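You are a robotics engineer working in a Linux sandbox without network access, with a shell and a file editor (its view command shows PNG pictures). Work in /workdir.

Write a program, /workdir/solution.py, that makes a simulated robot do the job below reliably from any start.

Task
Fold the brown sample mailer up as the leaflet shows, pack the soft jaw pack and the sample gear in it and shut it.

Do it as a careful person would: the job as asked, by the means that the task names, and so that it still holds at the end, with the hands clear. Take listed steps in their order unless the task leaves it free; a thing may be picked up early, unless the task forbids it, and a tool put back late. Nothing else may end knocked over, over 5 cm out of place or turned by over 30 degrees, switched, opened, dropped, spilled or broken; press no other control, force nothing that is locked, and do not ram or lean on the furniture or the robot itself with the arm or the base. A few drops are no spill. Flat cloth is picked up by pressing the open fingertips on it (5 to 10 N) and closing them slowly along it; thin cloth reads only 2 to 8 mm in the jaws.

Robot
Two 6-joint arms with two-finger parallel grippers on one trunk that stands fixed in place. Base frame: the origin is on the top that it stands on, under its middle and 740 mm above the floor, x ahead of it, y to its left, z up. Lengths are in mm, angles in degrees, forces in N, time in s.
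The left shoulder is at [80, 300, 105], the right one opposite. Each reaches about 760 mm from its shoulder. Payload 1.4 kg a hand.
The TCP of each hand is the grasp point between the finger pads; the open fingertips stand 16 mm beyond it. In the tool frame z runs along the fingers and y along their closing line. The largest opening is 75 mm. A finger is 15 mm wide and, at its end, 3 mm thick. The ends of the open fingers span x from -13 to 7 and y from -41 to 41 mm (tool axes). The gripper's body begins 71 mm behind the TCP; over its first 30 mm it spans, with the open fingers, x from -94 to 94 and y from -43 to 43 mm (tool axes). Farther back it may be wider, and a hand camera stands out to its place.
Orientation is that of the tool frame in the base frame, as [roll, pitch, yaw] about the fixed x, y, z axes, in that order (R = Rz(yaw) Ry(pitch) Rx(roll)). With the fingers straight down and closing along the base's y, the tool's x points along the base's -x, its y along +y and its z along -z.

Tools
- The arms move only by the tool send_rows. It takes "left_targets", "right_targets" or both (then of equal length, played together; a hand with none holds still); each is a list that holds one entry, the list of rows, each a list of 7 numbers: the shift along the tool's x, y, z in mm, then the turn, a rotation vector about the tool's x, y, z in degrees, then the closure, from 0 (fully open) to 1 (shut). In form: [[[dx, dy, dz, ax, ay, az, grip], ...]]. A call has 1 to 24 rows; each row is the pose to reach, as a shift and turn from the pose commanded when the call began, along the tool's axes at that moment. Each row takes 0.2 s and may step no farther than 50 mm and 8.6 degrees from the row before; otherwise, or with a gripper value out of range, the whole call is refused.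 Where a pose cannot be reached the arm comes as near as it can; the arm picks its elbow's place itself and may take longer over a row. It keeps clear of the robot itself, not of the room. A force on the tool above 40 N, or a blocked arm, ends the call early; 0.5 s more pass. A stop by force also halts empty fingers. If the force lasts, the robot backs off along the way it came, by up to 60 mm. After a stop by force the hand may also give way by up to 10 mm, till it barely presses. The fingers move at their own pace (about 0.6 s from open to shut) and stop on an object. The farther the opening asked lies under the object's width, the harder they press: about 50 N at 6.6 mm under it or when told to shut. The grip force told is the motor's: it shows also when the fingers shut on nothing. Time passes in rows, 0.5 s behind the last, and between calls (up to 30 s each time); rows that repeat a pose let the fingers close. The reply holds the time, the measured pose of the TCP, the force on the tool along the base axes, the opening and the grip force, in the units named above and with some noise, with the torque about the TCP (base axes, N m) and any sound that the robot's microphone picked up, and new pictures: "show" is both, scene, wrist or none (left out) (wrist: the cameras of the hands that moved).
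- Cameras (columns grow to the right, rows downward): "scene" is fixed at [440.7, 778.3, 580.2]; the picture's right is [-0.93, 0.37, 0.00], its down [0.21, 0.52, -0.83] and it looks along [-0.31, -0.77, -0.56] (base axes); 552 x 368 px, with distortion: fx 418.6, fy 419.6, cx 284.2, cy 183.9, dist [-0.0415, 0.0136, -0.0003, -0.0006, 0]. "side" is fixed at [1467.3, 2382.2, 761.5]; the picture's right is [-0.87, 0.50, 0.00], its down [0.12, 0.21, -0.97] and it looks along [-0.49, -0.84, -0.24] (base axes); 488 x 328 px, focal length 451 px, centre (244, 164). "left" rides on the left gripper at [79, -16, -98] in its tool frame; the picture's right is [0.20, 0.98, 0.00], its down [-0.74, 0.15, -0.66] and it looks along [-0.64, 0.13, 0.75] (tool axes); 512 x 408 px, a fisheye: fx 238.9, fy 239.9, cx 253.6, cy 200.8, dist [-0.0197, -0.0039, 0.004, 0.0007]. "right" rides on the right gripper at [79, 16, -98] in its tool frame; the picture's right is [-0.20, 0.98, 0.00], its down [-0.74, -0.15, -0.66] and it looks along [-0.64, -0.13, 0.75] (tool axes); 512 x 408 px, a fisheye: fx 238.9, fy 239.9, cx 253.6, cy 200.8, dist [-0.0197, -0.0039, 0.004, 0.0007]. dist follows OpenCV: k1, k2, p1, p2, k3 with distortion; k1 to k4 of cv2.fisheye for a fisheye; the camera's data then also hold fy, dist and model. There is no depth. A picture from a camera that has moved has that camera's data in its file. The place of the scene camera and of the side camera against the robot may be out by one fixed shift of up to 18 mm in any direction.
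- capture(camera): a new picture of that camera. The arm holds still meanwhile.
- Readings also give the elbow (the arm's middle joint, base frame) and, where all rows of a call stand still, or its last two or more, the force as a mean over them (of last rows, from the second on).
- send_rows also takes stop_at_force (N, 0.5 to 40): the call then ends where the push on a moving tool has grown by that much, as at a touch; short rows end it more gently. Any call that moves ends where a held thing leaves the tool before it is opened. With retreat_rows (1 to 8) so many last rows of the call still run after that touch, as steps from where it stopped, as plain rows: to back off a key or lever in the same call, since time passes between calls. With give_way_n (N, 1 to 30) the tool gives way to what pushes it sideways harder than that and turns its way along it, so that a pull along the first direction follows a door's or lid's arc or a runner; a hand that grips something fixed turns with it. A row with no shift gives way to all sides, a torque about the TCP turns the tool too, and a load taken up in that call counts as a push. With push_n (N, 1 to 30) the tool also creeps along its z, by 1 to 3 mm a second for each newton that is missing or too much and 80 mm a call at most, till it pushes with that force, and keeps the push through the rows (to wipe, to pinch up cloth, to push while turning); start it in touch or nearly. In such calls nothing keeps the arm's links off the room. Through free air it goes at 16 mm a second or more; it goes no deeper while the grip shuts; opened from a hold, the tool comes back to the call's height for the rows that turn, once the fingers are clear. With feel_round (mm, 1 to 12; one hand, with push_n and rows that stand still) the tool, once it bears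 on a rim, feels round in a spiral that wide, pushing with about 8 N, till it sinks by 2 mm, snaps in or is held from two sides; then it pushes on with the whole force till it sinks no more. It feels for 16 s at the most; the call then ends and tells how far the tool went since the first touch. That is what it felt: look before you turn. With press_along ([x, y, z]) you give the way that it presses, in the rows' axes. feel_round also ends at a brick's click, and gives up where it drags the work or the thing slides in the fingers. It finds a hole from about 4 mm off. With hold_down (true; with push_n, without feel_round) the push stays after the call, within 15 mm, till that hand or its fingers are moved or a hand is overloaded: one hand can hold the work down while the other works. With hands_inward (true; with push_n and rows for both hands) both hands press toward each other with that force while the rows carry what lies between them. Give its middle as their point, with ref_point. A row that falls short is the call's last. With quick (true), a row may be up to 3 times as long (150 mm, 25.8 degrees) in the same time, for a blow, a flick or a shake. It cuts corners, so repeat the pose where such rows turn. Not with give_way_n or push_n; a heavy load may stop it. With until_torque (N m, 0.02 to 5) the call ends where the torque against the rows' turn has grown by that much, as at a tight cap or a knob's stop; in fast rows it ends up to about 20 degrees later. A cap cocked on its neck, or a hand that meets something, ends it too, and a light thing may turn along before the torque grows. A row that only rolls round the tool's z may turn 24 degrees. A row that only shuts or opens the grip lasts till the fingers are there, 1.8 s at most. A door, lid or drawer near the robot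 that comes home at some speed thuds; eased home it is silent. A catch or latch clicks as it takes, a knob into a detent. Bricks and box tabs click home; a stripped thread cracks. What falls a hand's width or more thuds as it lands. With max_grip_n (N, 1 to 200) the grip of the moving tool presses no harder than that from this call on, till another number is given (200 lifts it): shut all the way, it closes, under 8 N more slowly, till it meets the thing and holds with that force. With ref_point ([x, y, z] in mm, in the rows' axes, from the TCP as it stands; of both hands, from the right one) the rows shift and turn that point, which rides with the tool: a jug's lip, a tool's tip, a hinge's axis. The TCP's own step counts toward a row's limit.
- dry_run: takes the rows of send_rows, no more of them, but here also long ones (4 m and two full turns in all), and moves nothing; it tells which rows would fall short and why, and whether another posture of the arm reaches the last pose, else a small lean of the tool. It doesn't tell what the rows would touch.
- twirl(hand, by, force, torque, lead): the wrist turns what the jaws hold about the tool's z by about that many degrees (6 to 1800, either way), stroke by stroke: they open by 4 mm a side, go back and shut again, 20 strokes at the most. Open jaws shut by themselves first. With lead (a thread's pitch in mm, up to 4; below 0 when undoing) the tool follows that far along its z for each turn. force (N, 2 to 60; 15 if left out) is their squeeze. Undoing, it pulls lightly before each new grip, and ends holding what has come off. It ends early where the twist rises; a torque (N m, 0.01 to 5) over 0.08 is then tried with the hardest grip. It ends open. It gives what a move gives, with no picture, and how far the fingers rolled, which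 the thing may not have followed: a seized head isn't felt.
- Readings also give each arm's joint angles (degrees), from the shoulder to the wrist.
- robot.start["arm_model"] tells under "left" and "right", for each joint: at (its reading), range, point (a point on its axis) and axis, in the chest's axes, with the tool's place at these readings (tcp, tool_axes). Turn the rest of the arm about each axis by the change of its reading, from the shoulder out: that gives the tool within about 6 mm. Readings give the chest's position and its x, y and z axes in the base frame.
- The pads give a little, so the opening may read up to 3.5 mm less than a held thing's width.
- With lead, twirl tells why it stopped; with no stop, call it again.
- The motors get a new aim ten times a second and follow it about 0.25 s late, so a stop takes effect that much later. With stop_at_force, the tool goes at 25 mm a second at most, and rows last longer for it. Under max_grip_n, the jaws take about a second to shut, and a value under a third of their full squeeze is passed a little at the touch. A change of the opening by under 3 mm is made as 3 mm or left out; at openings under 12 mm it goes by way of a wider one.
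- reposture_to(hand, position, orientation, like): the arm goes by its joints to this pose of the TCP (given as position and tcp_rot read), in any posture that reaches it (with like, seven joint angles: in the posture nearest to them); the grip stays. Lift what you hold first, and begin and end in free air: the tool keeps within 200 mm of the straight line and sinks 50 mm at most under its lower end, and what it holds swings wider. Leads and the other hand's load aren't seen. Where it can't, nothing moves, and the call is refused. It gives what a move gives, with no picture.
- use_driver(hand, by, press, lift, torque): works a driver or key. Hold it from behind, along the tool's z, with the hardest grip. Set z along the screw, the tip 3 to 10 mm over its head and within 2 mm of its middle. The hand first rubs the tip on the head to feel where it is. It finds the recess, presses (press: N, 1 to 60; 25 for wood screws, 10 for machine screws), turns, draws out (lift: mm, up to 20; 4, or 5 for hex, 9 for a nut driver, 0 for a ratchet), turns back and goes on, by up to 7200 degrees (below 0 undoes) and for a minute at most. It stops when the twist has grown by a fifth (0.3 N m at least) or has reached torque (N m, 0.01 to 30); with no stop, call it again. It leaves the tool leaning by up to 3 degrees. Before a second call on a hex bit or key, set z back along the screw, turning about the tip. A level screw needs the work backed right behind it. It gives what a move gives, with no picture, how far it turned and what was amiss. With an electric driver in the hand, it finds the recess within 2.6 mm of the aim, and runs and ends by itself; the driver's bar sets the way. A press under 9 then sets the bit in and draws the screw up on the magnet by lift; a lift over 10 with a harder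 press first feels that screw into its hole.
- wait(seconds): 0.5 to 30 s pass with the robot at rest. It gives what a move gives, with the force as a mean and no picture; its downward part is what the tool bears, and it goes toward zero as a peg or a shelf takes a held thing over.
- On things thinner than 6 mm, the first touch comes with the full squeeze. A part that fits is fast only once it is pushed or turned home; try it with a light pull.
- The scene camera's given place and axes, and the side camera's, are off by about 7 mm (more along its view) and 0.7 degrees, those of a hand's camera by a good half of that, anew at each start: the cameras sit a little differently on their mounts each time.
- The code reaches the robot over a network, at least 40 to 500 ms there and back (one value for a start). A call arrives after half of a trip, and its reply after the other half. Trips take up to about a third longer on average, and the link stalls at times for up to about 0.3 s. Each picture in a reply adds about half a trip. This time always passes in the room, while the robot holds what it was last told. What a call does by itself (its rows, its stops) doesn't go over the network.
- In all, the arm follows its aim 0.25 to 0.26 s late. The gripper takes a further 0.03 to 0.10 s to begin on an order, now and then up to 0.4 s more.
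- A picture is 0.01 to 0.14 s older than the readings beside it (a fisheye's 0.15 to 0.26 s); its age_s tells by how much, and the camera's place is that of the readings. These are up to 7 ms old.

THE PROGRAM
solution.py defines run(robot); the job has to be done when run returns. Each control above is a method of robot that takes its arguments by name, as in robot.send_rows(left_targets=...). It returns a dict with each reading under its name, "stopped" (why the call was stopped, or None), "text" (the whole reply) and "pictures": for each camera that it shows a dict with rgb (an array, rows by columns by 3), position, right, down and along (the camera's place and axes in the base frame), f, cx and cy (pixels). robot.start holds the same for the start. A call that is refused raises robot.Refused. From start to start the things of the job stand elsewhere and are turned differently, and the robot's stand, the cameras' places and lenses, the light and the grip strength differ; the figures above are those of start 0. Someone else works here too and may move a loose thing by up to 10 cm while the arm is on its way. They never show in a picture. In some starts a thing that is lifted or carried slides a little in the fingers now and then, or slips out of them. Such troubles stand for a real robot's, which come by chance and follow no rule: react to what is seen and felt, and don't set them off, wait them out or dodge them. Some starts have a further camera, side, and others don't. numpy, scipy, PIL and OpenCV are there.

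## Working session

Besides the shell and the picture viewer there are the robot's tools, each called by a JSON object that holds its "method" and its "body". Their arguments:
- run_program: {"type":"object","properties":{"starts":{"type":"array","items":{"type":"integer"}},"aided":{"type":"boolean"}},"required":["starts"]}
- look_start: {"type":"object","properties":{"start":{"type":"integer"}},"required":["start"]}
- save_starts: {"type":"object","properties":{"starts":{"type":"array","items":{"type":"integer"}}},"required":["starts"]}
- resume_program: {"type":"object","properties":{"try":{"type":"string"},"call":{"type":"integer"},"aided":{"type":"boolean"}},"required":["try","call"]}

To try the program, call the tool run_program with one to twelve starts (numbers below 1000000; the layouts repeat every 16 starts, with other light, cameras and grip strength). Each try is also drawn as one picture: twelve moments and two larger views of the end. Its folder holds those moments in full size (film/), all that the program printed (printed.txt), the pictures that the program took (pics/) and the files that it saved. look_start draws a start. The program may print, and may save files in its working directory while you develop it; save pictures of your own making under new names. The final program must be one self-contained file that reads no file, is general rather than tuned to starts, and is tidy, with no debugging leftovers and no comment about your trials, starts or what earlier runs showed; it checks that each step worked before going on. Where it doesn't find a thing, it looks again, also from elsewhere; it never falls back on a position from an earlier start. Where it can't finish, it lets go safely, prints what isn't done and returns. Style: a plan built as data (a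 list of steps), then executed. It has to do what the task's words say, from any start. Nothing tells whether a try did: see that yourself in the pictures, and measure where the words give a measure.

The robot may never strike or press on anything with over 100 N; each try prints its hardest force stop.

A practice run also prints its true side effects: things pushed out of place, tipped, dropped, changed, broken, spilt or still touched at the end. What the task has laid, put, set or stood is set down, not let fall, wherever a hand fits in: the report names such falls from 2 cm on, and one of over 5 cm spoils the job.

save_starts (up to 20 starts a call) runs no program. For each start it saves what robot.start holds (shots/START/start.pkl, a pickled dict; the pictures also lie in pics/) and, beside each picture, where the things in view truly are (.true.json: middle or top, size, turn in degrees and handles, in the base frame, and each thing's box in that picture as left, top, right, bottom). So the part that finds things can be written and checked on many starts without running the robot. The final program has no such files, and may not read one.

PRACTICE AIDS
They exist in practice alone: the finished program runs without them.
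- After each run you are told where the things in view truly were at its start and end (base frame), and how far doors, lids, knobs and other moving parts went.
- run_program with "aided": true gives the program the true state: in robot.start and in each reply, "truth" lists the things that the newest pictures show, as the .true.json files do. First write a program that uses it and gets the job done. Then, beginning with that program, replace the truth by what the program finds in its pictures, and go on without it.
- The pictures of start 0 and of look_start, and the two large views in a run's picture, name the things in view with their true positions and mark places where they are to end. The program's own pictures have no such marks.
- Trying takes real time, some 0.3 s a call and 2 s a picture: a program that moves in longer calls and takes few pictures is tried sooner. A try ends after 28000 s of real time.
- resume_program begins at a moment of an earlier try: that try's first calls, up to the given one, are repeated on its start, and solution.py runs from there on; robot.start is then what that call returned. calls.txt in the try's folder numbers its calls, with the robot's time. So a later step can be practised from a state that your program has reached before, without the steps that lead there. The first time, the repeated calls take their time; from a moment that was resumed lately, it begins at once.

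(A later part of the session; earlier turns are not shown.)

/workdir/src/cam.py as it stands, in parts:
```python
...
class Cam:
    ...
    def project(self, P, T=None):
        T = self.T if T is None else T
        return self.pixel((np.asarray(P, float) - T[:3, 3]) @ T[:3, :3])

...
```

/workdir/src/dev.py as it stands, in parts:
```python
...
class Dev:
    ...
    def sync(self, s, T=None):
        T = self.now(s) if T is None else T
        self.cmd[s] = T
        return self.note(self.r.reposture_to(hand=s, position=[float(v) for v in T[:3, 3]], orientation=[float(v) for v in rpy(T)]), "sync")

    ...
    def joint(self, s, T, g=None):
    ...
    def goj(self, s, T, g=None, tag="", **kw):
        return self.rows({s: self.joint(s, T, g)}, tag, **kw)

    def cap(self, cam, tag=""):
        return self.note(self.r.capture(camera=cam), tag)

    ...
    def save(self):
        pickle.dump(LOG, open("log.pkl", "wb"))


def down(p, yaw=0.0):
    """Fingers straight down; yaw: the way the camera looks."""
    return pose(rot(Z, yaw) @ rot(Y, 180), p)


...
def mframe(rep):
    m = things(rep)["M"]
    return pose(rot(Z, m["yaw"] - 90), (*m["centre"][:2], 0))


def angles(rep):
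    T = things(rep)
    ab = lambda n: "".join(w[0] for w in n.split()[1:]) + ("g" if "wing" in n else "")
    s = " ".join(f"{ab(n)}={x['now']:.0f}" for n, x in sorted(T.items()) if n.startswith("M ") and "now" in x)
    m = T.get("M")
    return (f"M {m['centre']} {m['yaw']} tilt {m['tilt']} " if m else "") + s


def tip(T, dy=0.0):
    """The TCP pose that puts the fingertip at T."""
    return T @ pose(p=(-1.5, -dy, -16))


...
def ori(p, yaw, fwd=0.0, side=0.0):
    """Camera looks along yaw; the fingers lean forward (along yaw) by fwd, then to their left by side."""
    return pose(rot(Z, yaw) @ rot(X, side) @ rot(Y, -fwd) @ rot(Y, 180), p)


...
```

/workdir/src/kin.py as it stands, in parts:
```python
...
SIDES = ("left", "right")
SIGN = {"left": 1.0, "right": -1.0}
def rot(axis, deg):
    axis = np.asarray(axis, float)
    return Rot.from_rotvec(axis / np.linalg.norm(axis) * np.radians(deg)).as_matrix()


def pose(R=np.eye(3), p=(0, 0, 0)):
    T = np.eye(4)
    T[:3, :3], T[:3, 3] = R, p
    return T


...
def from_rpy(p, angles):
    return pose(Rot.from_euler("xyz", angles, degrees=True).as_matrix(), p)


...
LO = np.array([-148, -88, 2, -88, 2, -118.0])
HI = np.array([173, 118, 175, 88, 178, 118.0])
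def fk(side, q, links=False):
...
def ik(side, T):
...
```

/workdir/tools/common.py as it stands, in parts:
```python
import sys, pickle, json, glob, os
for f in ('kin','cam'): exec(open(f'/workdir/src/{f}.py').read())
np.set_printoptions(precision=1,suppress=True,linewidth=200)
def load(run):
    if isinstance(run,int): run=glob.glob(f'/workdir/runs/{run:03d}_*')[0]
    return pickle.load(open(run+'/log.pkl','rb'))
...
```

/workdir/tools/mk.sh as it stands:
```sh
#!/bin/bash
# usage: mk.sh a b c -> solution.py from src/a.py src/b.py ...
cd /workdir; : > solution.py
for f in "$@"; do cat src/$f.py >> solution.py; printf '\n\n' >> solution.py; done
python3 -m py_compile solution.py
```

View /workdir/pics/m.png

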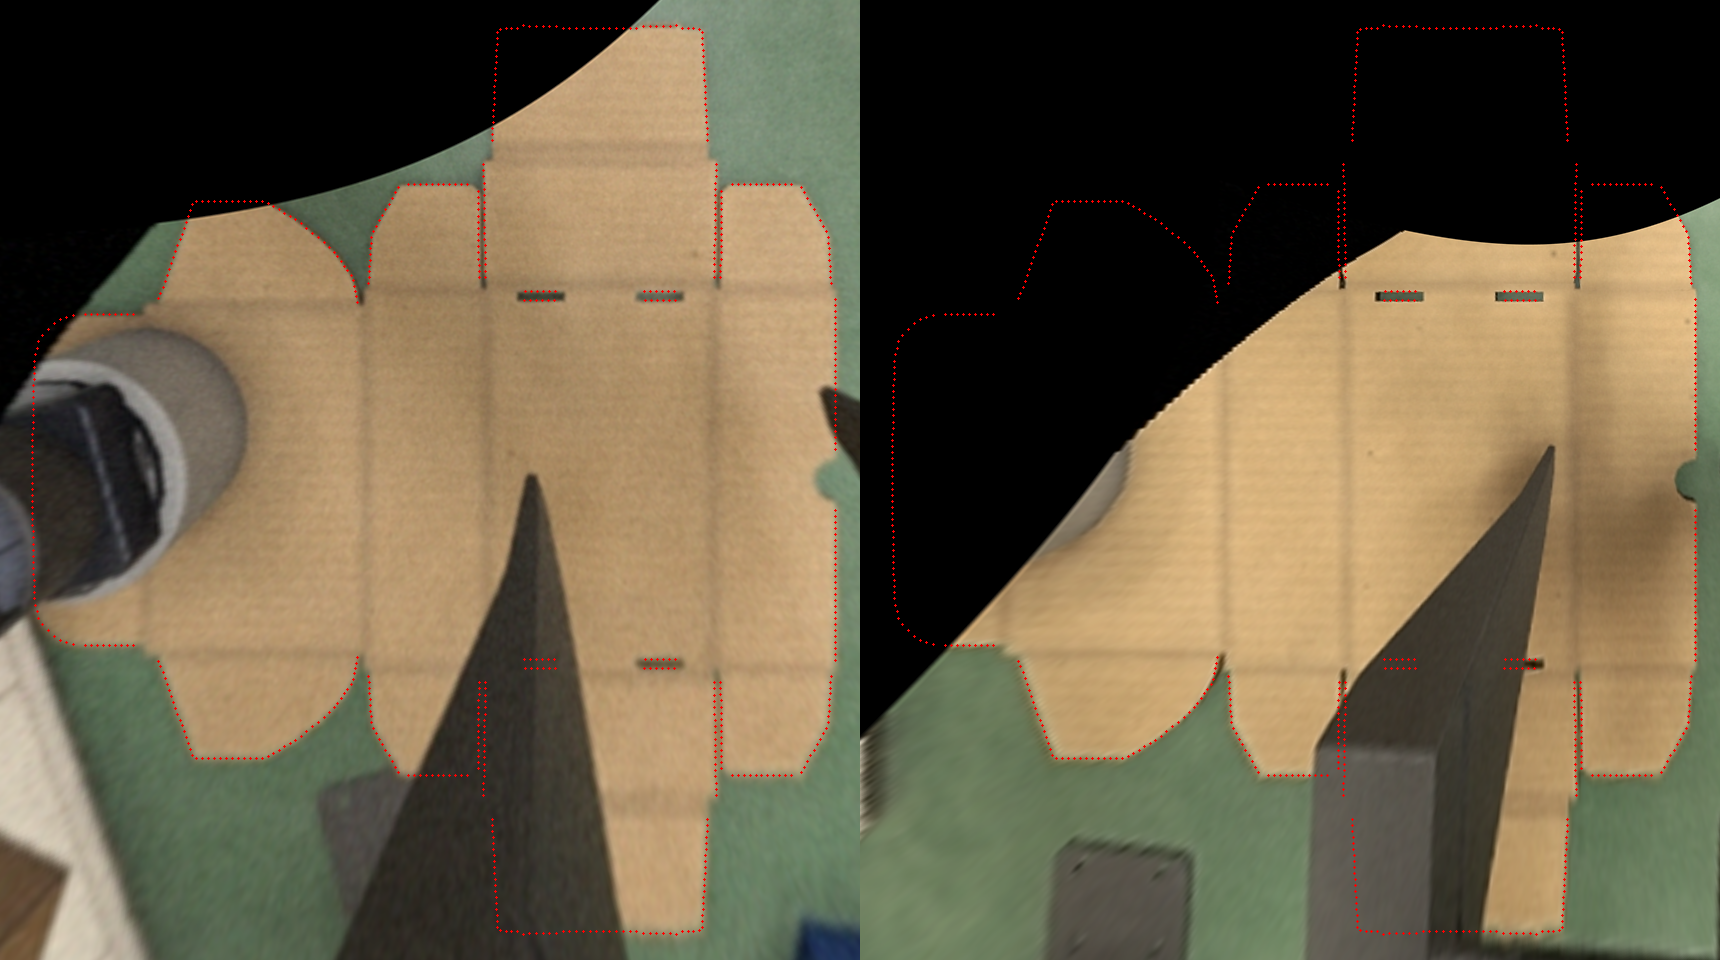

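```bash
cd /workdir; cat > src/model.py <<'EOF'
CARD = 3.0


def build_panels():
    """name: (parent, a point of the crease, the way out from it, outline on the flat blank)."""
    def whole(half):
        return half + [(x, -y) for x, y in reversed(half)]

    panels = {
        "base": (None, (0, 0), (1, 0), [(57, -98.3), (57, 98.3), (-57, 98.3), (-57, -98.3)]),
        "front": ("base", (57, 0), (1, 0), whole([(57, 95), (118, 95)])),
        "back": ("base", (-57, 0), (-1, 0), whole([(-57, 95), (-118.5, 95)])),
        "lid": ("back", (-118.5, 0), (-1, 0), whole([(-118.5, 87), (-228, 87)])),
        "tuck": ("lid", (-228, 0), (-1, 0), whole([(-228, 82.7), (-261.7, 82.5), (-271.5, 79.8), (-280.2, 70.9), (-283, 61)])),
    }
    ear = [(60.4, 95), (60.8, 145.8), (62, 147.7), (99.9, 147.7), (114.1, 122.7), (115.8, 95)]
    wing = [(-120.9, 87), (-123.6, 101), (-133.6, 115.1), (-150.9, 129.4), (-167.1, 139.2), (-203.1, 139.2), (-221.8, 87)]
    for side, s in SIGN.items():
        def put(name, parent, y, outline):
            panels[f"{side} {name}"] = (parent, (0, s * y), (0, s), [(a, s * b) for a, b in outline])

        put("outer", "base", 98.3, [(57.6, 98.3), (58, 159.5), (-58, 159.5), (-57.6, 98.3)])
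        put("top", f"{side} outer", 159.5, [(54, 159.5), (54, 166.3), (-54, 166.3), (-54, 159.5)])
        put("inner", f"{side} top", 166.3, [(54, 166.3), (51.1, 225.7), (-51.1, 225.7), (-54, 166.3)])
        put("front ear", "front", 95, ear)
        put("back ear", "back", 95, [(-a, b) for a, b in ear])
        put("wing", "lid", 87, wing)
    return {k: (p, np.array([*h, CARD / 2]), np.array([*u, 0.0]), np.array(o, float)) for k, (p, h, u, o) in panels.items()}


PANELS = build_panels()
NAMES = list(PANELS)


def folded(angles):
    """For each panel, what takes its points on the flat blank to their place in the mailer's frame."""
    out = {}
    for name, (parent, hinge, way, _) in PANELS.items():
        if parent is None:
            out[name] = np.eye(4)
        elif not angles.get(name):
            out[name] = out[parent]
        else:
            R = rot(np.cross(way, Z), angles[name])
            out[name] = out[parent] @ pose(R, hinge - R @ hinge)
    return out


def depth_inside(outline, xy):
    """How far points lie inside a convex outline (below 0 outside)."""
    d = np.roll(outline, -1, 0) - outline
    n = np.c_[-d[:, 1], d[:, 0]] / np.linalg.norm(d, axis=1)[:, None]
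    n *= np.sign(((outline.mean(0) - outline) * n).sum(1))[:, None]
    return (xy @ n.T - (outline * n).sum(1)).min(-1)


def build_edges(step=3.0):
    """Points on the cut edges of the blank: panel number, place, outward normal."""
    rows = []

    def add(i, a, b, inner):
        length = np.linalg.norm(b - a)
        n = np.array([b[1] - a[1], a[0] - b[0]]) / length
        n *= np.sign((a - inner) @ n)
        for t in np.arange(2.0, length - 1.5, step):
            rows.append((i, *(a + (b - a) * t / length), *n))

    for i, (name, (parent, _, _, outline)) in enumerate(PANELS.items()):
        for a, b in zip(outline, outline[1:]) if parent else ():
            add(i, a, b, outline.mean(0))
    for sx in (1, -1):
        for sy in (1, -1):
            slot = np.array([(18, 89.6), (18, 94.3), (42, 94.3), (42, 89.6), (18, 89.6)]) * (sx, sy)
            for a, b in zip(slot, slot[1:]):
                add(0, a, b, a + b - slot[:4].mean(0))
    rows = np.array(rows)
    index, xy, normal = rows[:, 0].astype(int), rows[:, 1:3], rows[:, 3:]
    joined = np.any([depth_inside(p[3], xy + 0.8 * normal) > 0 for p in PANELS.values()], 0) & (index > 0)
    notch = (xy[:, 0] > 110) & (abs(xy[:, 1]) < 12)
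    tab = (abs(xy[:, 1]) > 225) & (abs(abs(xy[:, 0]) - 30) < 12)
    keep = ~(joined | notch | tab)
    return index[keep], xy[keep], normal[keep]


EDGE_PANEL, EDGE_XY, EDGE_NORMAL = build_edges()
EOF
cat > src/e5.py <<'EOF'
def run(robot):
    d = Dev(robot)
    M = mframe(robot.start)
    rng = np.random.default_rng(int(M[0, 3]))
    try:
        for s in SIDES: d.sync(s)
        d.rows({s: d.joint(s, down((280, 300 * SIGN[s], 110), -20 * SIGN[s]), 0) for s in SIDES})
        for s in SIDES:
            g = SIGN[s]
            for k in range(22):
                while True:
                    p = (rng.uniform(-60, 110), g * rng.uniform(-20, 130), rng.uniform(45, 110))
                    T = M @ tip(ori(p, -g * 90 + rng.uniform(-70, 90) * g, rng.uniform(-10, 25), rng.uniform(-30, 30)))
                    q = ik(s, T)
                    if q is not None and (q > LO + 4).all() and (q < HI - 4).all() and np.hypot(*(T @ (84, 0, -108, 1))[:2]) > 90 and T[0, 3] > 150: break
                path = d.joint(s, T, 0)
                path = [(pose(p=(0, 0, max(0, 55 - P[2, 3]))) @ P, 0) for P, _ in path]
                d.rows({s: path}); d.cap(s, "look")
            d.goj(s, down((280, 300 * g, 110), -20 * g))
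    finally:
        d.save()
EOF
tools/mk.sh kin dev e5; for i in 3 7 12; do python3 tools/mock.py $i; done
```

```text
mock done 93 calls 114 s
mock done 93 calls 104 s
mock done 93 calls 92 s
```

{"method": "run_program", "body": {"starts": [3,7,12,5], "aided": true}}

```text
start 3: the program ran to its end; ended at 125 s after 93 calls; force stops 0; side effects: none; picture: runs/008_start3/film.png
truly, at the start (base frame, mm): brown sample mailer middle [214.0, -4.0, 2.0], turned 85.0 degrees; soft jaw pack middle [326.0, 276.0, 10.0], turned 1.0 degrees; brown sample mailer inside top [210.0, -4.0, 3.0], turned 85.0 degrees; sample gear middle [291.0, -317.0, 9.0], turned 124.0 degrees; brown sample mailer right inner wall middle [232.0, 191.0, 2.0], turned to 0.0 degrees (shut 90.0, open 0.0); brown sample mailer left front ear middle [288.0, -131.0, 2.0], turned to -0.0 degrees (shut 90.0, open 0.0); thumb nut middle [315.0, -488.0, 7.0], turned 90.0 degrees; brown sample mailer right front ear middle [310.0, 107.0, 2.0], turned to -0.0 degrees (shut 90.0, open 0.0); brown sample mailer right wall top middle [229.0, 158.0, 2.0], turned to 0.0 degrees (shut 90.0, open 0.0); brown sample mailer left inner wall middle [196.0, -199.0, 2.0], turned to 0.0 degrees (shut 90.0, open 0.0); thumb nut middle [250.0, -488.0, 7.0], turned 90.0 degrees; brown sample mailer left wall top middle [199.0, -166.0, 2.0], turned to 0.0 degrees (shut 90.0, open 0.0); brown sample mailer right outer wall middle [226.0, 124.0, 2.0], turned to -0.0 degrees (shut 90.0, open 0.0); brown sample mailer left outer wall middle [202.0, -132.0, 2.0], turned to -0.0 degrees (shut 90.0, open 0.0); knurled work stop middle [210.0, 485.0, 7.0], turned 90.0 degrees; ribbed hand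 grip middle [165.0, -479.0, 24.0], turned 90.0 degrees
truly, at the end (base frame, mm): brown sample mailer middle [214.0, -4.0, 2.0], turned 85.0 degrees; soft jaw pack middle [326.0, 276.0, 10.0], turned 1.0 degrees; brown sample mailer inside top [210.0, -4.0, 3.0], turned 85.0 degrees; sample gear middle [291.0, -317.0, 9.0], turned 124.0 degrees; brown sample mailer right inner wall middle [232.0, 191.0, 2.0], turned to 0.0 degrees (shut 90.0, open 0.0); brown sample mailer left inner wall middle [196.0, -199.0, 2.0], turned to 0.0 degrees (shut 90.0, open 0.0); brown sample mailer right wall top middle [229.0, 158.0, 2.0], turned to 0.0 degrees (shut 90.0, open 0.0); brown sample mailer left wall top middle [199.0, -166.0, 2.0], turned to 0.0 degrees (shut 90.0, open 0.0); brown sample mailer left front ear middle [288.0, -131.0, 2.0], turned to -0.0 degrees (shut 90.0, open 0.0); brown sample mailer right outer wall middle [226.0, 124.0, 2.0], turned to -0.0 degrees (shut 90.0, open 0.0); brown sample mailer left outer wall middle [202.0, -132.0, 2.0], turned to -0.0 degrees (shut 90.0, open 0.0); thumb nut middle [250.0, -488.0, 7.0], turned 90.0 degrees; thumb nut middle [315.0, -488.0, 7.0], turned 90.0 degrees; brown sample mailer right front ear middle [310.0, 107.0, 2.0], turned to -0.0 degrees (shut 90.0, open 0.0); knurled work stop middle [210.0, 485.0, 7.0], turned 90.0 degrees; ribbed hand grip middle [165.0, -479.0, 24.0], turned 90.0 degrees
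truly, parts that move: brown sample mailer right inner wall turns from 90 (shut) to 0 (open) degrees: 0 at the start, 0 to 0 on the way, 0 at the end; brown sample mailer left front ear turns from 90 (shut) to 0 (open) degrees: -0 at the start, -0 to -0 on the way, -0 at the end; brown sample mailer right front ear turns from 90 (shut) to 0 (open) degrees: -0 at the start, -0 to -0 on the way, -0 at the end; brown sample mailer right wall top turns from 90 (shut) to 0 (open) degrees: 0 at the start, 0 to 0 on the way, 0 at the end; brown sample mailer left inner wall turns from 90 (shut) to 0 (open) degrees: 0 at the start, 0 to 0 on the way, 0 at the end; brown sample mailer left wall top turns from 90 (shut) to 0 (open) degrees: 0 at the start, 0 to 0 on the way, 0 at the end; brown sample mailer right outer wall turns from 90 (shut) to 0 (open) degrees: -0 at the start, -0 to -0 on the way, -0 at the end; brown sample mailer left outer wall turns from 90 (shut) to 0 (open) degrees: -0 at the start, -0 to -0 on the way, -0 at the end

start 7: the program ran to its end; ended at 113 s after 93 calls; force stops 0; side effects: none; picture: runs/008_start7/film.png
truly, at the start (base frame, mm): brown sample mailer middle [292.0, -7.0, 2.0], turned 81.0 degrees; soft jaw pack middle [275.0, 300.0, 10.0], turned -173.0 degrees; brown sample mailer inside top [288.0, -6.0, 3.0], turned 81.0 degrees; sample gear middle [257.0, -308.0, 9.0], turned -96.0 degrees; brown sample mailer right inner wall middle [321.0, 187.0, 2.0], turned to 0.0 degrees (shut 90.0, open 0.0); brown sample mailer right wall top middle [316.0, 154.0, 2.0], turned to 0.0 degrees (shut 90.0, open 0.0); brown sample mailer left front ear middle [359.0, -138.0, 2.0], turned to -0.0 degrees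 (shut 90.0, open 0.0); brown sample mailer left inner wall middle [263.0, -201.0, 2.0], turned to 0.0 degrees (shut 90.0, open 0.0); brown sample mailer left wall top middle [268.0, -168.0, 2.0], turned to 0.0 degrees (shut 90.0, open 0.0); brown sample mailer right outer wall middle [311.0, 121.0, 2.0], turned to -0.0 degrees (shut 90.0, open 0.0); brown sample mailer right front ear middle [395.0, 99.0, 2.0], turned to -0.0 degrees (shut 90.0, open 0.0); brown sample mailer left outer wall middle [273.0, -135.0, 2.0], turned to -0.0 degrees (shut 90.0, open 0.0); thumb nut middle [315.0, -488.0, 7.0], turned 90.0 degrees; thumb nut middle [250.0, -488.0, 7.0], turned 90.0 degrees; brown sample mailer right back ear middle [225.0, 124.0, 2.0], turned to 0.0 degrees (shut 90.0, open 0.0); knurled work stop middle [210.0, 485.0, 7.0], turned 90.0 degrees
truly, at the end (base frame, mm): brown sample mailer middle [292.0, -7.0, 2.0], turned 81.0 degrees; soft jaw pack middle [275.0, 300.0, 10.0], turned -173.0 degrees; brown sample mailer inside top [288.0, -6.0, 3.0], turned 81.0 degrees; sample gear middle [257.0, -308.0, 9.0], turned -96.0 degrees; brown sample mailer left inner wall middle [263.0, -201.0, 2.0], turned to 0.0 degrees (shut 90.0, open 0.0); brown sample mailer right inner wall middle [321.0, 187.0, 2.0], turned to 0.0 degrees (shut 90.0, open 0.0); brown sample mailer left wall top middle [268.0, -168.0, 2.0], turned to 0.0 degrees (shut 90.0, open 0.0); brown sample mailer right wall top middle [316.0, 154.0, 2.0], turned to 0.0 degrees (shut 90.0, open 0.0); brown sample mailer left outer wall middle [273.0, -135.0, 2.0], turned to -0.0 degrees (shut 90.0, open 0.0); brown sample mailer left front ear middle [359.0, -138.0, 2.0], turned to -0.0 degrees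 (shut 90.0, open 0.0); brown sample mailer right outer wall middle [311.0, 121.0, 2.0], turned to -0.0 degrees (shut 90.0, open 0.0); brown sample mailer right back ear middle [225.0, 124.0, 2.0], turned to 0.0 degrees (shut 90.0, open 0.0); thumb nut middle [250.0, -488.0, 7.0], turned 90.0 degrees; thumb nut middle [315.0, -488.0, 7.0], turned 90.0 degrees; knurled work stop middle [210.0, 485.0, 7.0], turned 90.0 degrees; ribbed hand grip middle [165.0, -479.0, 24.0], turned 90.0 degrees
truly, parts that move: brown sample mailer right inner wall turns from 90 (shut) to 0 (open) degrees: 0 at the start, 0 to 0 on the way, 0 at the end; brown sample mailer right wall top turns from 90 (shut) to 0 (open) degrees: 0 at the start, 0 to 0 on the way, 0 at the end; brown sample mailer left front ear turns from 90 (shut) to 0 (open) degrees: -0 at the start, -0 to -0 on the way, -0 at the end; brown sample mailer left inner wall turns from 90 (shut) to 0 (open) degrees: 0 at the start, 0 to 0 on the way, 0 at the end; brown sample mailer left wall top turns from 90 (shut) to 0 (open) degrees: 0 at the start, 0 to 0 on the way, 0 at the end; brown sample mailer right outer wall turns from 90 (shut) to 0 (open) degrees: -0 at the start, -0 to -0 on the way, -0 at the end; brown sample mailer right front ear turns from 90 (shut) to 0 (open) degrees: -0 at the start, -0 to -0 on the way, -0 at the end; brown sample mailer left outer wall turns from 90 (shut) to 0 (open) degrees: -0 at the start, -0 to -0 on the way, -0 at the end

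start 12: the program ran to its end; ended at 116 s after 93 calls; force stops 0; side effects: none; picture: runs/008_start12/film.png
truly, at the start (base frame, mm): brown sample mailer middle [242.0, 49.0, 2.0], turned 63.0 degrees; soft jaw pack middle [238.0, 337.0, 10.0], turned 59.0 degrees; brown sample mailer inside top [239.0, 51.0, 3.0], turned 63.0 degrees; sample gear middle [55.0, -159.0, 9.0], turned -108.0 degrees; brown sample mailer right inner wall middle [330.0, 225.0, 2.0], turned to 0.0 degrees (shut 90.0, open 0.0); brown sample mailer right wall top middle [315.0, 195.0, 2.0], turned to 0.0 degrees (shut 90.0, open 0.0); brown sample mailer right outer wall middle [300.0, 165.0, 2.0], turned to -0.0 degrees (shut 90.0, open 0.0); brown sample mailer right front ear middle [372.0, 118.0, 2.0], turned to -0.0 degrees (shut 90.0, open 0.0); thumb nut middle [265.0, -438.0, 7.0], turned 90.0 degrees; brown sample mailer right back ear middle [219.0, 195.0, 2.0], turned to 0.0 degrees (shut 90.0, open 0.0); thumb nut middle [200.0, -438.0, 7.0], turned 90.0 degrees; brown sample mailer left front ear middle [265.0, -96.0, 2.0], turned to -0.0 degrees (shut 90.0, open 0.0); brown sample mailer right lid wing middle [136.0, 224.0, 2.0], turned to 0.0 degrees (shut 90.0, open 0.0); saddle clamp middle [205.0, -518.0, 8.0], turned 97.0 degrees; brown sample mailer front wall middle [320.0, 10.0, 2.0], turned to 0.0 degrees (shut 90.0, open 0.0); brown sample mailer left inner wall middle [155.0, -126.0, 2.0], turned to 0.0 degrees (shut 90.0, open 0.0)
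truly, at the end (base frame, mm): brown sample mailer middle [242.0, 49.0, 2.0], turned 63.0 degrees; soft jaw pack middle [238.0, 337.0, 10.0], turned 59.0 degrees; brown sample mailer inside top [239.0, 51.0, 3.0], turned 63.0 degrees; sample gear middle [55.0, -159.0, 9.0], turned -108.0 degrees; brown sample mailer right inner wall middle [330.0, 225.0, 2.0], turned to 0.0 degrees (shut 90.0, open 0.0); brown sample mailer right wall top middle [315.0, 195.0, 2.0], turned to 0.0 degrees (shut 90.0, open 0.0); brown sample mailer right back ear middle [219.0, 195.0, 2.0], turned to 0.0 degrees (shut 90.0, open 0.0); thumb nut middle [265.0, -438.0, 7.0], turned 90.0 degrees; brown sample mailer right outer wall middle [300.0, 165.0, 2.0], turned to -0.0 degrees (shut 90.0, open 0.0); thumb nut middle [200.0, -438.0, 7.0], turned 90.0 degrees; brown sample mailer right lid wing middle [136.0, 224.0, 2.0], turned to 0.0 degrees (shut 90.0, open 0.0); ribbed hand grip middle [115.0, -429.0, 24.0], turned 90.0 degrees; brown sample mailer right front ear middle [372.0, 118.0, 2.0], turned to -0.0 degrees (shut 90.0, open 0.0); brown sample mailer left front ear middle [265.0, -96.0, 2.0], turned to -0.0 degrees (shut 90.0, open 0.0); knob holder middle [115.0, -428.0, 4.0], turned 90.0 degrees; brown sample mailer left inner wall middle [155.0, -126.0, 2.0], turned to 0.0 degrees (shut 90.0, open 0.0)
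truly, parts that move: brown sample mailer right inner wall turns from 90 (shut) to 0 (open) degrees: 0 at the start, 0 to 0 on the way, 0 at the end; brown sample mailer right wall top turns from 90 (shut) to 0 (open) degrees: 0 at the start, 0 to 0 on the way, 0 at the end; brown sample mailer right outer wall turns from 90 (shut) to 0 (open) degrees: -0 at the start, -0 to -0 on the way, -0 at the end; brown sample mailer right front ear turns from 90 (shut) to 0 (open) degrees: -0 at the start, -0 to -0 on the way, -0 at the end; brown sample mailer right back ear turns from 90 (shut) to 0 (open) degrees: 0 at the start, 0 to 0 on the way, 0 at the end; brown sample mailer left front ear turns from 90 (shut) to 0 (open) degrees: -0 at the start, -0 to -0 on the way, -0 at the end; brown sample mailer right lid wing turns from 90 (shut) to 0 (open) degrees: 0 at the start, 0 to 0 on the way, 0 at the end; brown sample mailer front wall turns from 90 (shut) to 0 (open) degrees: 0 at the start, 0 to 0 on the way, 0 at the end

start 5: the program ran to its end; ended at 120 s after 93 calls; force stops 0; side effects: none; picture: runs/008_start5/film.png
truly, at the start (base frame, mm): brown sample mailer middle [210.0, 63.0, 2.0], turned 111.0 degrees; soft jaw pack middle [283.0, 323.0, 10.0], turned -151.0 degrees; brown sample mailer inside top [207.0, 61.0, 3.0], turned 111.0 degrees; sample gear middle [297.0, -222.0, 9.0], turned 117.0 degrees; brown sample mailer right front ear middle [247.0, 206.0, 2.0], turned to -0.0 degrees (shut 90.0, open 0.0); thumb nut middle [265.0, -438.0, 7.0], turned 90.0 degrees; brown sample mailer left inner wall middle [281.0, -120.0, 2.0], turned to 0.0 degrees (shut 90.0, open 0.0); brown sample mailer front wall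 middle [291.0, 94.0, 2.0], turned to 0.0 degrees (shut 90.0, open 0.0); thumb nut middle [200.0, -438.0, 7.0], turned 90.0 degrees; brown sample mailer left wall top middle [269.0, -89.0, 2.0], turned to 0.0 degrees (shut 90.0, open 0.0); brown sample mailer right wall top middle [152.0, 215.0, 2.0], turned to 0.0 degrees (shut 90.0, open 0.0); brown sample mailer right outer wall middle [164.0, 183.0, 2.0], turned to -0.0 degrees (shut 90.0, open 0.0); brown sample mailer right inner wall middle [140.0, 246.0, 2.0], turned to 0.0 degrees (shut 90.0, open 0.0); brown sample mailer left outer wall middle [257.0, -57.0, 2.0], turned to -0.0 degrees (shut 90.0, open 0.0); brown sample mailer left front ear middle [333.0, -18.0, 2.0], turned to -0.0 degrees (shut 90.0, open 0.0); saddle clamp middle [205.0, -518.0, 8.0], turned 97.0 degrees
truly, at the end (base frame, mm): brown sample mailer middle [210.0, 63.0, 2.0], turned 111.0 degrees; soft jaw pack middle [283.0, 323.0, 10.0], turned -151.0 degrees; brown sample mailer inside top [207.0, 61.0, 3.0], turned 111.0 degrees; sample gear middle [297.0, -222.0, 9.0], turned 117.0 degrees; brown sample mailer right front ear middle [247.0, 206.0, 2.0], turned to -0.0 degrees (shut 90.0, open 0.0); thumb nut middle [265.0, -438.0, 7.0], turned 90.0 degrees; brown sample mailer right inner wall middle [140.0, 246.0, 2.0], turned to 0.0 degrees (shut 90.0, open 0.0); brown sample mailer right wall top middle [152.0, 215.0, 2.0], turned to 0.0 degrees (shut 90.0, open 0.0); thumb nut middle [200.0, -438.0, 7.0], turned 90.0 degrees; brown sample mailer right outer wall middle [164.0, 183.0, 2.0], turned to -0.0 degrees (shut 90.0, open 0.0); brown sample mailer left inner wall middle [281.0, -120.0, 2.0], turned to 0.0 degrees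 (shut 90.0, open 0.0); ribbed hand grip middle [115.0, -429.0, 24.0], turned 90.0 degrees; brown sample mailer front wall middle [291.0, 94.0, 2.0], turned to 0.0 degrees (shut 90.0, open 0.0); brown sample mailer left wall top middle [269.0, -89.0, 2.0], turned to 0.0 degrees (shut 90.0, open 0.0); knob holder middle [115.0, -428.0, 4.0], turned 90.0 degrees; saddle clamp middle [205.0, -518.0, 8.0], turned 97.0 degrees
truly, parts that move: brown sample mailer right front ear turns from 90 (shut) to 0 (open) degrees: -0 at the start, -0 to -0 on the way, -0 at the end; brown sample mailer left inner wall turns from 90 (shut) to 0 (open) degrees: 0 at the start, 0 to 0 on the way, 0 at the end; brown sample mailer front wall turns from 90 (shut) to 0 (open) degrees: 0 at the start, 0 to 0 on the way, 0 at the end; brown sample mailer left wall top turns from 90 (shut) to 0 (open) degrees: 0 at the start, 0 to 0 on the way, 0 at the end; brown sample mailer right wall top turns from 90 (shut) to 0 (open) degrees: 0 at the start, 0 to 0 on the way, 0 at the end; brown sample mailer right outer wall turns from 90 (shut) to 0 (open) degrees: -0 at the start, -0 to -0 on the way, -0 at the end; brown sample mailer right inner wall turns from 90 (shut) to 0 (open) degrees: 0 at the start, 0 to 0 on the way, 0 at the end; brown sample mailer left outer wall turns from 90 (shut) to 0 (open) degrees: -0 at the start, -0 to -0 on the way, -0 at the end
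```

```bash
cd /workdir; cat > src/track.py <<'EOF'
from scipy.ndimage import map_coordinates
from scipy.optimize import least_squares


def moved(T, p):
    return np.asarray(p, float) @ T[:3, :3].T + T[:3, 3]


def nudge(T, x):
    """T shifted by x[:3] (mm) and turned by x[3:] (degrees) in its own axes."""
    return T @ pose(Rot.from_rotvec(np.radians(x[3:6])).as_matrix(), x[:3])


def difference(A, B):
    """The nudge that takes A to B."""
    D = np.linalg.inv(A) @ B
    return np.r_[D[:3, 3], np.degrees(Rot.from_matrix(D[:3, :3]).as_rotvec())]


def sample(image, uv, outside=0.0):
    return map_coordinates(image, [uv[..., 1], uv[..., 0]], order=1, cval=outside)


class View(Cam):
    """A picture made ready for finding the card's edges in it."""

    def __init__(self, pic):
        super().__init__(pic)
        rgb = cv2.GaussianBlur(self.rgb.astype(np.float32), (0, 0), 0.6)
        value = rgb.max(2)
        rgb *= 210 / np.percentile(value, 90)
        self.brown = rgb[..., 0] - 0.5 * rgb[..., 1]
        dark = (rgb.max(2) < 88).astype(np.uint8)
        dark = cv2.morphologyEx(dark, cv2.MORPH_OPEN, np.ones((5, 5), np.uint8))
        self.blind = cv2.dilate(dark, np.ones((7, 7), np.uint8)).astype(np.float32)


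def edge_points(frames, eye, pick=slice(None), faces=None):
    """The cut edges of the folded card on the faces that the eye sees: places, outward normals, faces."""
    F = np.array([frames[n] for n in NAMES])[EDGE_PANEL[pick]]
    if faces is None:
        faces = np.where(((eye - F[:, :3, 3]) * F[:, :3, 2]).sum(1) > CARD / 2, CARD, 0.0)
    P = np.einsum("nij,nj->ni", F[:, :3, :3], np.c_[EDGE_XY[pick], faces]) + F[:, :3, 3]
    return P, np.einsum("nij,nj->ni", F[:, :3, :2], EDGE_NORMAL[pick]), faces


def hits(frames, eye, P):
    """Where the rays from the eye through P meet each panel, as a share of the way to P, and how deep in it."""
    share, depth = [], []
    for name in NAMES:
        back = np.linalg.inv(frames[name])
        e, p = moved(back, eye), moved(back, P)
        t = (e[2] - CARD / 2) / np.where(abs(e[2] - p[:, 2]) < 1e-6, 1e-6, e[2] - p[:, 2])
        share.append(t)
        depth.append(np.where(t > 0, depth_inside(PANELS[name][3], e[:2] + t[:, None] * (p[:, :2] - e[:2])), -99))
    return np.array(share), np.array(depth)


def match_edges(view, T, angles, reach):
    """Seeks each visible edge across its course; T is the camera in the mailer's frame."""
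    frames, eye = folded(angles), T[:3, 3]
    P, N, faces = edge_points(frames, eye)
    normals = np.array([frames[n][:3, 2] for n in NAMES])[EDGE_PANEL]
    uv = view.project(P, T)
    along = view.project(P + np.cross(N, normals), T) - uv
    n = np.c_[along[:, 1], -along[:, 0]] / np.maximum(np.linalg.norm(along, axis=1), 1e-6)[:, None]
    out = ((view.project(P + N, T) - uv) * n).sum(1)
    n *= np.sign(out)[:, None]
    share, depth = hits(frames, eye, P)
    other = np.arange(len(NAMES))[:, None] != EDGE_PANEL
    far = np.linalg.norm(P - eye, axis=1)
    hidden = (other & (depth > -1) & ((1 - share) * far > 5)).any(0)
    backed = (other & (depth > 1) & (share > 0.99)).any(0)
    seen = ~hidden & (abs(out) > 0.12) & (sample(view.blind, uv, 1.0) < 0.01)
    steps = np.arange(-reach - 2, reach + 2.01, 0.5)
    line = uv[:, None] + n[:, None] * steps[:, None]
    profile = sample(view.brown, line)
    slope = profile[:, :-4] - profile[:, 4:]
    slope = np.where(backed[:, None], 2.5 * abs(slope), slope)
    slope[sample(view.blind, line, 1.0)[:, 2:-2] > 0.01] = 0
    j = (np.minimum(slope, 30 + 0.3 * slope) * (1 - 0.3 * (steps[2:-2] / reach) ** 2))[:, 1:-1].argmax(1) + 1
    a, b, c = (slope[np.arange(len(j)), j + k] for k in (-1, 0, 1))
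    offset = steps[2:-2][j] + 0.5 * np.clip(0.5 * (a - c) / np.minimum(a - 2 * b + c, -1e-6), -1, 1)
    found = seen & (b > 18) & (a > 0) & (c > 0)
    return dict(seen=seen, found=found, at=uv + n * offset[:, None], normal=n, offset=offset, faces=faces, backed=backed)


def fit_card(view, T, angles=None, loose=None, reaches=(20, 12, 7, 4, 2.5), trust=(8, 3)):
    """Fits the camera's place in the mailer's frame, and the folds named in loose (name: doubt in degrees)."""
    angles, loose = dict(angles or {}), loose or {}
    scale = np.r_[[trust[0]] * 3, [trust[1]] * 3, list(loose.values())]
    x = np.zeros(len(scale))

    def state(x):
        return nudge(T, x), {**angles, **{k: angles.get(k, 0) + v for k, v in zip(loose, x[6:])}}

    for reach in reaches:
        m = match_edges(view, *state(x), reach)
        ok = m["found"]

        def miss(x):
            C, a = state(x)
            P = edge_points(folded(a), None, ok, m["faces"][ok])[0]
            return ((view.project(P, C) - m["at"][ok]) * m["normal"][ok]).sum(1)

        soft = reach / 5
        for _ in range(4):
            r = miss(x)
            J = np.array([(miss(x + 0.01 * e) - r) / 0.01 for e in np.eye(len(x))]).T
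            w = 1 / (1 + (r / soft) ** 2) / (3 * soft) ** 2
            H = J.T @ (J * w[:, None]) + np.diag(scale ** -2.0)
            x = x - np.linalg.solve(H, J.T @ (w * r) + x / scale ** 2)
    m = match_edges(view, *state(x), 2.5)
    good = m["found"] & (abs(m["offset"]) < 1.2)
    return dict(T=state(x)[0], angles=state(x)[1], good=good, seen=m["seen"], score=good.sum() / max(m["seen"].sum(), 1),
                cov=np.linalg.inv(H), match=m)


def find_fingertips(view, mount, width):
    """Pixels of the two open fingertips; mount is the camera in the tool's frame."""
    grey = view.rgb.astype(np.float32).max(2)
    found = []
    for s in (1, -1):
        tip, root = view.project([(6, s * (width / 2 + 1.2), 15.5), (6, s * (width / 2 + 3), 0)], mount)
        way = (tip - root) / np.linalg.norm(tip - root)
        grid = np.stack(np.meshgrid(np.arange(-32, 32, 0.25), np.arange(-45, 28, 0.25)), -1)
        uv = tip + grid[..., :1] * (way[1], -way[0]) + grid[..., 1:] * way
        patch = sample(grey, uv)
        level = (np.percentile(patch[:40], 12) + np.median(patch[-120:])) / 2
        count, labels, stats, _ = cv2.connectedComponentsWithStats((patch < level).astype(np.uint8))
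        if count < 2:
            return None
        finger = labels == 1 + stats[1:, cv2.CC_STAT_AREA].argmax()
        last = np.nonzero(finger.any(1))[0].max()
        if not finger[0].any() or not 40 < last < len(patch) - 8:
            return None
        middle = int(round(np.nonzero(finger[last - 10:last + 1])[1].mean()))
        found.append(uv[last, middle])
    return np.array(found)
EOF
sed -i "s/for f in ('kin','cam')/for f in ('kin','cam','model','track')/" tools/common.py
cat > /tmp/a.py <<'EOF'
exec(open('/workdir/tools/common.py').read())
import time
for i in range(16):
    st=pickle.load(open(f'/workdir/shots/{i}/start.pkl','rb'));o=[]
    for s in SIDES:
        v=View(st['pictures'][s]);T=from_rpy(st[s+'_position'],st[s+'_tcp_rot']);m=np.linalg.inv(T)@v.T
        w=st[s+'_gripper_width'];f=find_fingertips(v,m,w)
        o+=[m[:3,3],(f-v.project([(6,w/2+1.2,15.5),(6,-w/2-1.2,15.5)],m)).ravel() if f is not None else None]
    print(i,*o)
out={}
for n in (3,7,12,5):
    L=load(f'/workdir/runs/008_start{n}');m=[t for t in L[0][3].get('truth',[]) or L[3][3]['truth'] if t['name']=='brown sample mailer'] or None
    t=[t for t in json.load(open(f'/workdir/shots/{n}/pics/000_scene.true.json'))['things'] if t['name']=='brown sample mailer'][0]
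    M=pose(rot(Z,t['yaw']-90),(*t['centre'][:2],0));t0=time.time();R=[]
    for k,tag,cmd,d in L:
        if tag!='look': continue
        s=list(d['pictures'])[0];v=View(d['pictures'][s]);T0=np.linalg.inv(M)@v.T
        f=fit_card(v,T0,reaches=(30,20,12,7,4,2.5))
        T=from_rpy(d[s+'_position'],d[s+'_tcp_rot']);m=np.linalg.inv(T)@v.T
        R.append(dict(s=s,q=np.delete(d[s+'_joint angles'],2),T=T,mount=m,C=f['T'],score=f['score'],n=f['good'].sum(),tips=find_fingertips(v,m,d[s+'_gripper_width']),w=d[s+'_gripper_width'],cov=f['cov'],M=M,v=Cam(d['pictures'][s]),qc=ik(s,cmd[s])))
        R[-1]['v'].rgb=None
    print(n,time.time()-t0,np.array([r['score'] for r in R]).round(2).tolist())
    for s in SIDES:
        A=np.array([r['tips'].ravel() for r in R if r['s']==s and r['tips'] is not None]);print(s,len(A),np.median(A,0),np.percentile(abs(A-np.median(A,0)),80,axis=0))
    out[n]=R
pickle.dump(out,open('/workdir/runs/cal.pkl','wb'))
EOF
python3 /tmp/a.py
```

```text
0 [ 78.6 -16.  -99. ] [-4.9  0.2 -2.3  1.2] [ 78.2  16.9 -98.3] [-7.6  1.7 -4.9  2. ]
1 [ 79.1 -15.9 -99.4] [ 1.1  1.1 -0.8  0.3] [ 79.5  16.3 -98.6] [-6.2 -4.9 -3.9 -3.3]
2 [ 78.1 -16.2 -99.1] None [ 78.   16.4 -98.2] [ 4.1 -1.5 -4.   0.8]
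3 [ 78.7 -16.7 -99.5] [-2.7  4.2 -6.3  3.7] [ 77.4  15.  -96.9] [-7.2  4.9  3.9  2.2]
4 [ 78.6 -16.6 -99.1] [-5.3  6.6 -5.6  8.6] [ 78.6  15.8 -98.1] [6.4 2.  1.8 3.7]
5 [ 78.6 -16.9 -98.9] [-5.8  1.3 -2.1  1.9] [ 78.9  15.4 -98.6] [ 3.2 -0.6  0.6 -0. ]
6 [ 78.3 -15.7 -99. ] [ 7.8 -4.5  6.4 -6. ] [ 77.9  16.8 -98.4] [-2.1  9.5  0.7  9.6]
7 [ 78.1 -16.1 -98.8] [-0.7 -1.3 -2.5 -1.7] [ 78.1  16.1 -98.4] [-0.1  4.   6.4  2.9]
8 [ 80.7 -17.2 -97.2] None [ 78.2  15.1 -98.4] [-6.1 -3.2 -4.7 -2.3]
9 [ 78.6 -16.8 -99.2] [0.8 5.5 0.7 5.3] [ 78.8  15.  -98.2] [4.1 2.1 4.6 1.4]
10 [ 78.3 -16.5 -98.8] [-1.1  8.4  0.9  9.6] [ 77.7  16.3 -98.3] [-2.4  0.4 -1.9  1. ]
11 [ 78.1 -15.9 -99.5] [-1.1 -3.4 -0.2 -3.7] [ 77.5  16.4 -98.7] [-2.3 10.5 -1.4  9.9]
12 [ 78.7 -16.9 -98.8] [ 2.  -6.   6.9 -6.9] [ 78.5  15.7 -98.5] [-4.2  5.5 -0.3  5.1]
13 [ 79.  -16.2 -99. ] [-3.   2.9  0.4  3.9] [ 79.4  16.5 -98. ] [-0.8 -5.4 -1.5 -4.9]
14 [ 78.3 -16.  -99. ] [-4.9  4.2 -6.9  3.5] [ 77.5  16.3 -98.7] [-7.1  1.1 -6.5  2.3]
15 [ 78.7 -17.  -99.3] None [ 78.7  15.2 -98.5] [ 0.4  3.3 -8.4  3.9]
3 4.75227427482605 [0.99, 1.0, 0.98, 0.98, 0.96, 0.99, 0.98, 0.98, 0.95, 0.96, 0.98, 1.0, 0.98, 1.0, 0.95, 1.0, 0.98, 0.97, 0.99, 0.94, 0.98, 0.98, 0.97, 0.95, 0.95, 0.98, 1.0, 0.99, 0.98, 1.0, 0.92, 0.98, 0.98, 0.99, 0.99, 0.97, 0.97, 0.99, 0.99, 0.96, 0.93, 0.99, 0.94, 0.99]
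left 21 [316.2 183.2 183.6 160.2] [0.2 0.3 0.2 0.1]
right 22 [314.6 161.4 193.9 181.7] [0.2 0.3 0.2 0.3]
7 4.525493144989014 [0.9, 0.81, 0.9, 0.77, 0.82, 0.79, 0.85, 0.91, 0.87, 0.78, 0.87, 0.85, 0.9, 0.86, 0.81, 0.84, 0.79, 0.77, 0.8, 0.85, 0.76, 0.9, 0.76, 0.94, 0.9, 0.7, 0.86, 0.86, 0.83, 0.8, 0.79, 0.9, 0.78, 0.8, 0.87, 0.8, 0.84, 0.81, 0.79, 0.82, 0.79, 0.9, 0.79, 0.86]
left 21 [317.8 177.4 186.2 154.3] [0.1 0.3 0.1 0.2]
right 22 [318.8 160.2 194.8 182.1] [0.2 0.3 0.3 0.3]
12 4.475532293319702 [0.81, 0.81, 0.88, 0.84, 0.72, 0.73, 0.85, 0.95, 0.71, 0.8, 0.82, 0.77, 0.74, 0.77, 0.75, 0.74, 0.93, 0.73, 0.75, 0.77, 0.78, 0.74, 0.78, 0.88, 0.69, 0.82, 0.86, 0.86, 0.86, 0.71, 0.83, 0.75, 0.81, 0.77, 0.74, 0.79, 0.74, 0.72, 0.64, 0.72, 0.79, 0.74, 0.89, 0.75]
left 21 [320.7 173.6 196.1 149.9] [0.1 0.1 0.1 0.2]
right 22 [315.4 161.7 189.  183.9] [0.3 0.2 0.1 0.3]
5 4.39909029006958 [0.92, 0.95, 0.95, 0.98, 0.96, 0.98, 0.96, 0.97, 0.99, 0.93, 0.93, 0.95, 0.93, 0.96, 0.99, 0.95, 0.99, 0.99, 1.0, 0.99, 0.97, 0.97, 0.96, 0.93, 0.97, 0.89, 0.86, 0.97, 0.94, 0.97, 0.96, 0.98, 0.84, 0.97, 0.97, 0.97, 0.98, 0.99, 0.98, 0.97, 0.96, 0.96, 0.92, 0.96]
left 22 [313.5 180.8 187.8 159.2] [0.2 0.3 0.2 0.2]
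right 22 [323.3 156.7 191.4 179.7] [0.2 0.3 3.7 3.8]
```

```bash
cd /workdir; cat > /tmp/a.py <<'EOF'
exec(open('/workdir/tools/common.py').read())
np.set_printoptions(precision=2)
D=pickle.load(open('/workdir/runs/cal.pkl','rb'))
def fit_mount(v,m0,tips,w):
    P=[(6,w/2+1.2,15.5),(6,-w/2-1.2,15.5)]
    r=least_squares(lambda x:np.r_[(v.project(P,nudge(m0,x))-tips).ravel()/.4,x[:3]/3,x[3:]/.35],np.zeros(6))
    return nudge(m0,r.x),r.x
for n,R in D.items():
  for s in SIDES:
    A=[r for r in R if r['s']==s];ms=np.array([difference(A[0]['mount'],r['mount']) for r in A])
    tips=np.median([r['tips'] for r in A if r['tips'] is not None],0)
    m,x=fit_mount(A[0]['v'],nudge(A[0]['mount'],ms.mean(0)),tips,A[0]['w'])
    E=[];Q=[]
    for r in A:
        Tt=r['M']@r['C']@np.linalg.inv(m);r['Tt']=Tt
        E.append(np.r_[Tt[:3,3]-r['T'][:3,3],np.degrees(Rot.from_matrix(Tt[:3,:3]@r['T'][:3,:3].T).as_rotvec())]);Q.append(ik(s,Tt)-ik(s,r['T']))
    E=np.array(E);Q=np.array(Q)
    print(n,s,'mount sd',ms.std(0).max().round(2),'x',x,'\n   E',E.mean(0),'sd',E.std(0),'\n   Q',Q.mean(0),'sd',Q.std(0))
    def model(x,r):
        return pose(Rot.from_rotvec(np.radians(x[9:12])).as_matrix(),x[6:9])@nudge(fk(s,ik(s,r['T'])+x[:6]),x[12:18])
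    def res(x): return np.concatenate([difference(model(x,r),r['Tt'])*[1,1,1,2,2,2] for r in A]+[x[:6]/3,x[6:9]/3,x[9:12]/.5,x[12:15]/2,x[15:18]/1])
    f=least_squares(res,np.zeros(18));print('   fit',f.x,'\n   res',(f.fun[:-18].reshape(-1,6)/[1,1,1,2,2,2]).std(0))
pickle.dump(D,open('/workdir/runs/cal2.pkl','wb'))
EOF
python3 /tmp/a.py
```

```text
3 left mount sd 0.72 x [ 2.34 -2.91  2.8   0.09  0.08 -0.08] 
   E [-3.39 -7.45 -0.7  -1.24 -3.17  1.06] sd [1.76 1.54 2.56 0.69 0.6  0.55] 
   Q [ 2.31 -1.55  2.01 -3.38  2.51  3.09] sd [0.51 0.76 0.8  0.95 0.7  0.73]
   fit [ 0.81 -0.02  1.2  -3.55  1.13  1.01 -4.75 -0.91 -1.34  0.48 -0.82  0.65 -0.55 -0.15 -1.53 -0.27 -0.56 -0.08] 
   res [0.89 0.58 0.58 0.34 0.21 0.54]
3 right mount sd 0.8 x [ -0.05  -0.11 -12.21   0.03  -0.03  -0.16] 
   E [-2.6  10.67  1.1   0.72 -3.65  1.83] sd [2.13 2.02 3.1  0.63 0.56 0.51] 
   Q [ 2.99 -0.93  0.98 -2.74  2.76  0.81] sd [0.62 0.83 0.77 0.81 0.61 0.46]
   fit [ 1.38  0.44  0.27 -3.27  1.54 -1.25 -5.55  1.74 -0.77 -0.16 -0.67 -0.73 -0.89  0.48 -1.5   0.28  0.06 -0.23] 
   res [0.61 0.57 0.65 0.23 0.2  0.36]
7 left mount sd 0.47 x [ 0.8   0.68  1.82 -0.02  0.03 -0.06] 
   E [ 0.03  4.11 -2.93  0.5   0.91  0.32] sd [1.26 1.23 1.26 0.25 0.32 0.37] 
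   Q [-0.62  0.35  0.09  0.56 -0.37 -0.22] sd [0.26 0.26 0.44 0.45 0.33 0.34]
   fit [-0.3   0.3   0.61  0.46 -0.67  0.68  4.46  4.86 -2.39  0.29 -0.55 -0.49 -1.37 -0.39 -0.83 -0.07 -0.31 -0.  ] 
   res [0.65 0.74 0.39 0.24 0.22 0.23]
7 right mount sd 0.45 x [-1.3  -0.86 -7.24  0.07 -0.09  0.14] 
   E [ 0.11 -4.75 -3.06 -1.37  0.15 -2.34] sd [1.35 1.64 1.36 0.52 0.63 0.23] 
   Q [-0.13  0.5  -0.    0.73  1.22  2.15] sd [0.14 0.22 0.28 0.3  0.27 0.28]
   fit [-0.44  0.26  0.97  0.33  0.45  2.13  2.92 -1.48 -2.63 -0.46 -0.66  0.36 -1.2   0.24 -1.59  0.03 -0.25  0.19] 
   res [0.6  0.68 0.51 0.22 0.28 0.26]
12 left mount sd 0.41 x [-2.88  3.94 -4.73 -0.06  0.   -0.42] 
   E [ 4.43  2.74 -1.5   1.95  0.66 -2.67] sd [1.24 1.41 1.49 0.7  0.46 0.21] 
   Q [-0.45  1.6  -1.61  1.71  0.38 -3.32] sd [0.4  0.36 0.8  0.6  0.28 0.33]
   fit [-0.32 -0.23  0.6   1.27  0.42 -2.14  5.22 -0.35 -2.04  0.27 -0.05 -0.76 -0.74 -0.08 -0.62  0.17 -0.1   0.25] 
   res [0.82 0.57 0.54 0.16 0.16 0.17]
12 right mount sd 0.52 x [ 1.12 -1.71 -3.52  0.08  0.01  0.12] 
   E [ 0.13  1.29 -2.1  -0.74 -1.17  0.  ] sd [1.06 0.89 1.03 0.14 0.17 0.19] 
   Q [ 0.69  0.45 -0.14 -0.2   1.43  0.56] sd [0.24 0.38 0.34 0.37 0.16 0.22]
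   fit [-0.05  0.26  0.31 -0.37  0.79 -0.22 -1.42  1.61 -2.28 -0.23 -0.51 -0.17 -1.38  0.41 -1.09 -0.02 -0.04 -0.1 ] 
   res [0.47 0.61 0.35 0.19 0.14 0.14]
5 left mount sd 0.43 x [ 2.07 -0.78 -4.6   0.04  0.09  0.01] 
   E [-2.72 -2.79 -1.38 -1.33 -0.51 -0.16] sd [1.62 0.96 1.91 0.3  0.52 0.31] 
   Q [ 0.47 -1.05  1.16 -1.37 -0.71  0.32] sd [0.45 0.41 0.27 0.39 0.31 0.47]
   fit [-0.02  0.45  0.06 -1.22 -1.52 -0.38 -1.38  2.42 -3.5   0.17 -0.91  0.28 -0.66 -0.01 -0.44 -0.   -0.05  0.04] 
   res [0.59 0.62 0.36 0.17 0.19 0.13]
5 right mount sd 0.66 x [-1.83  0.1   2.27 -0.   -0.07  0.07] 
   E [-11.48  12.62   0.75   3.19  -1.34  -0.88] sd [2.44 1.45 3.25 0.44 0.62 0.25] 
   Q [ 2.49 -1.52  2.   -3.85  0.66  3.45] sd [0.54 0.94 1.15 1.09 0.56 0.57]
   fit [ 1.09  0.23  0.14 -3.8  -0.81  0.85 -8.64 -1.14 -0.65 -0.3  -0.57 -1.26 -1.29  0.06 -0.05  0.22  0.05  0.08] 
   res [0.45 0.57 0.56 0.19 0.18 0.16]
```

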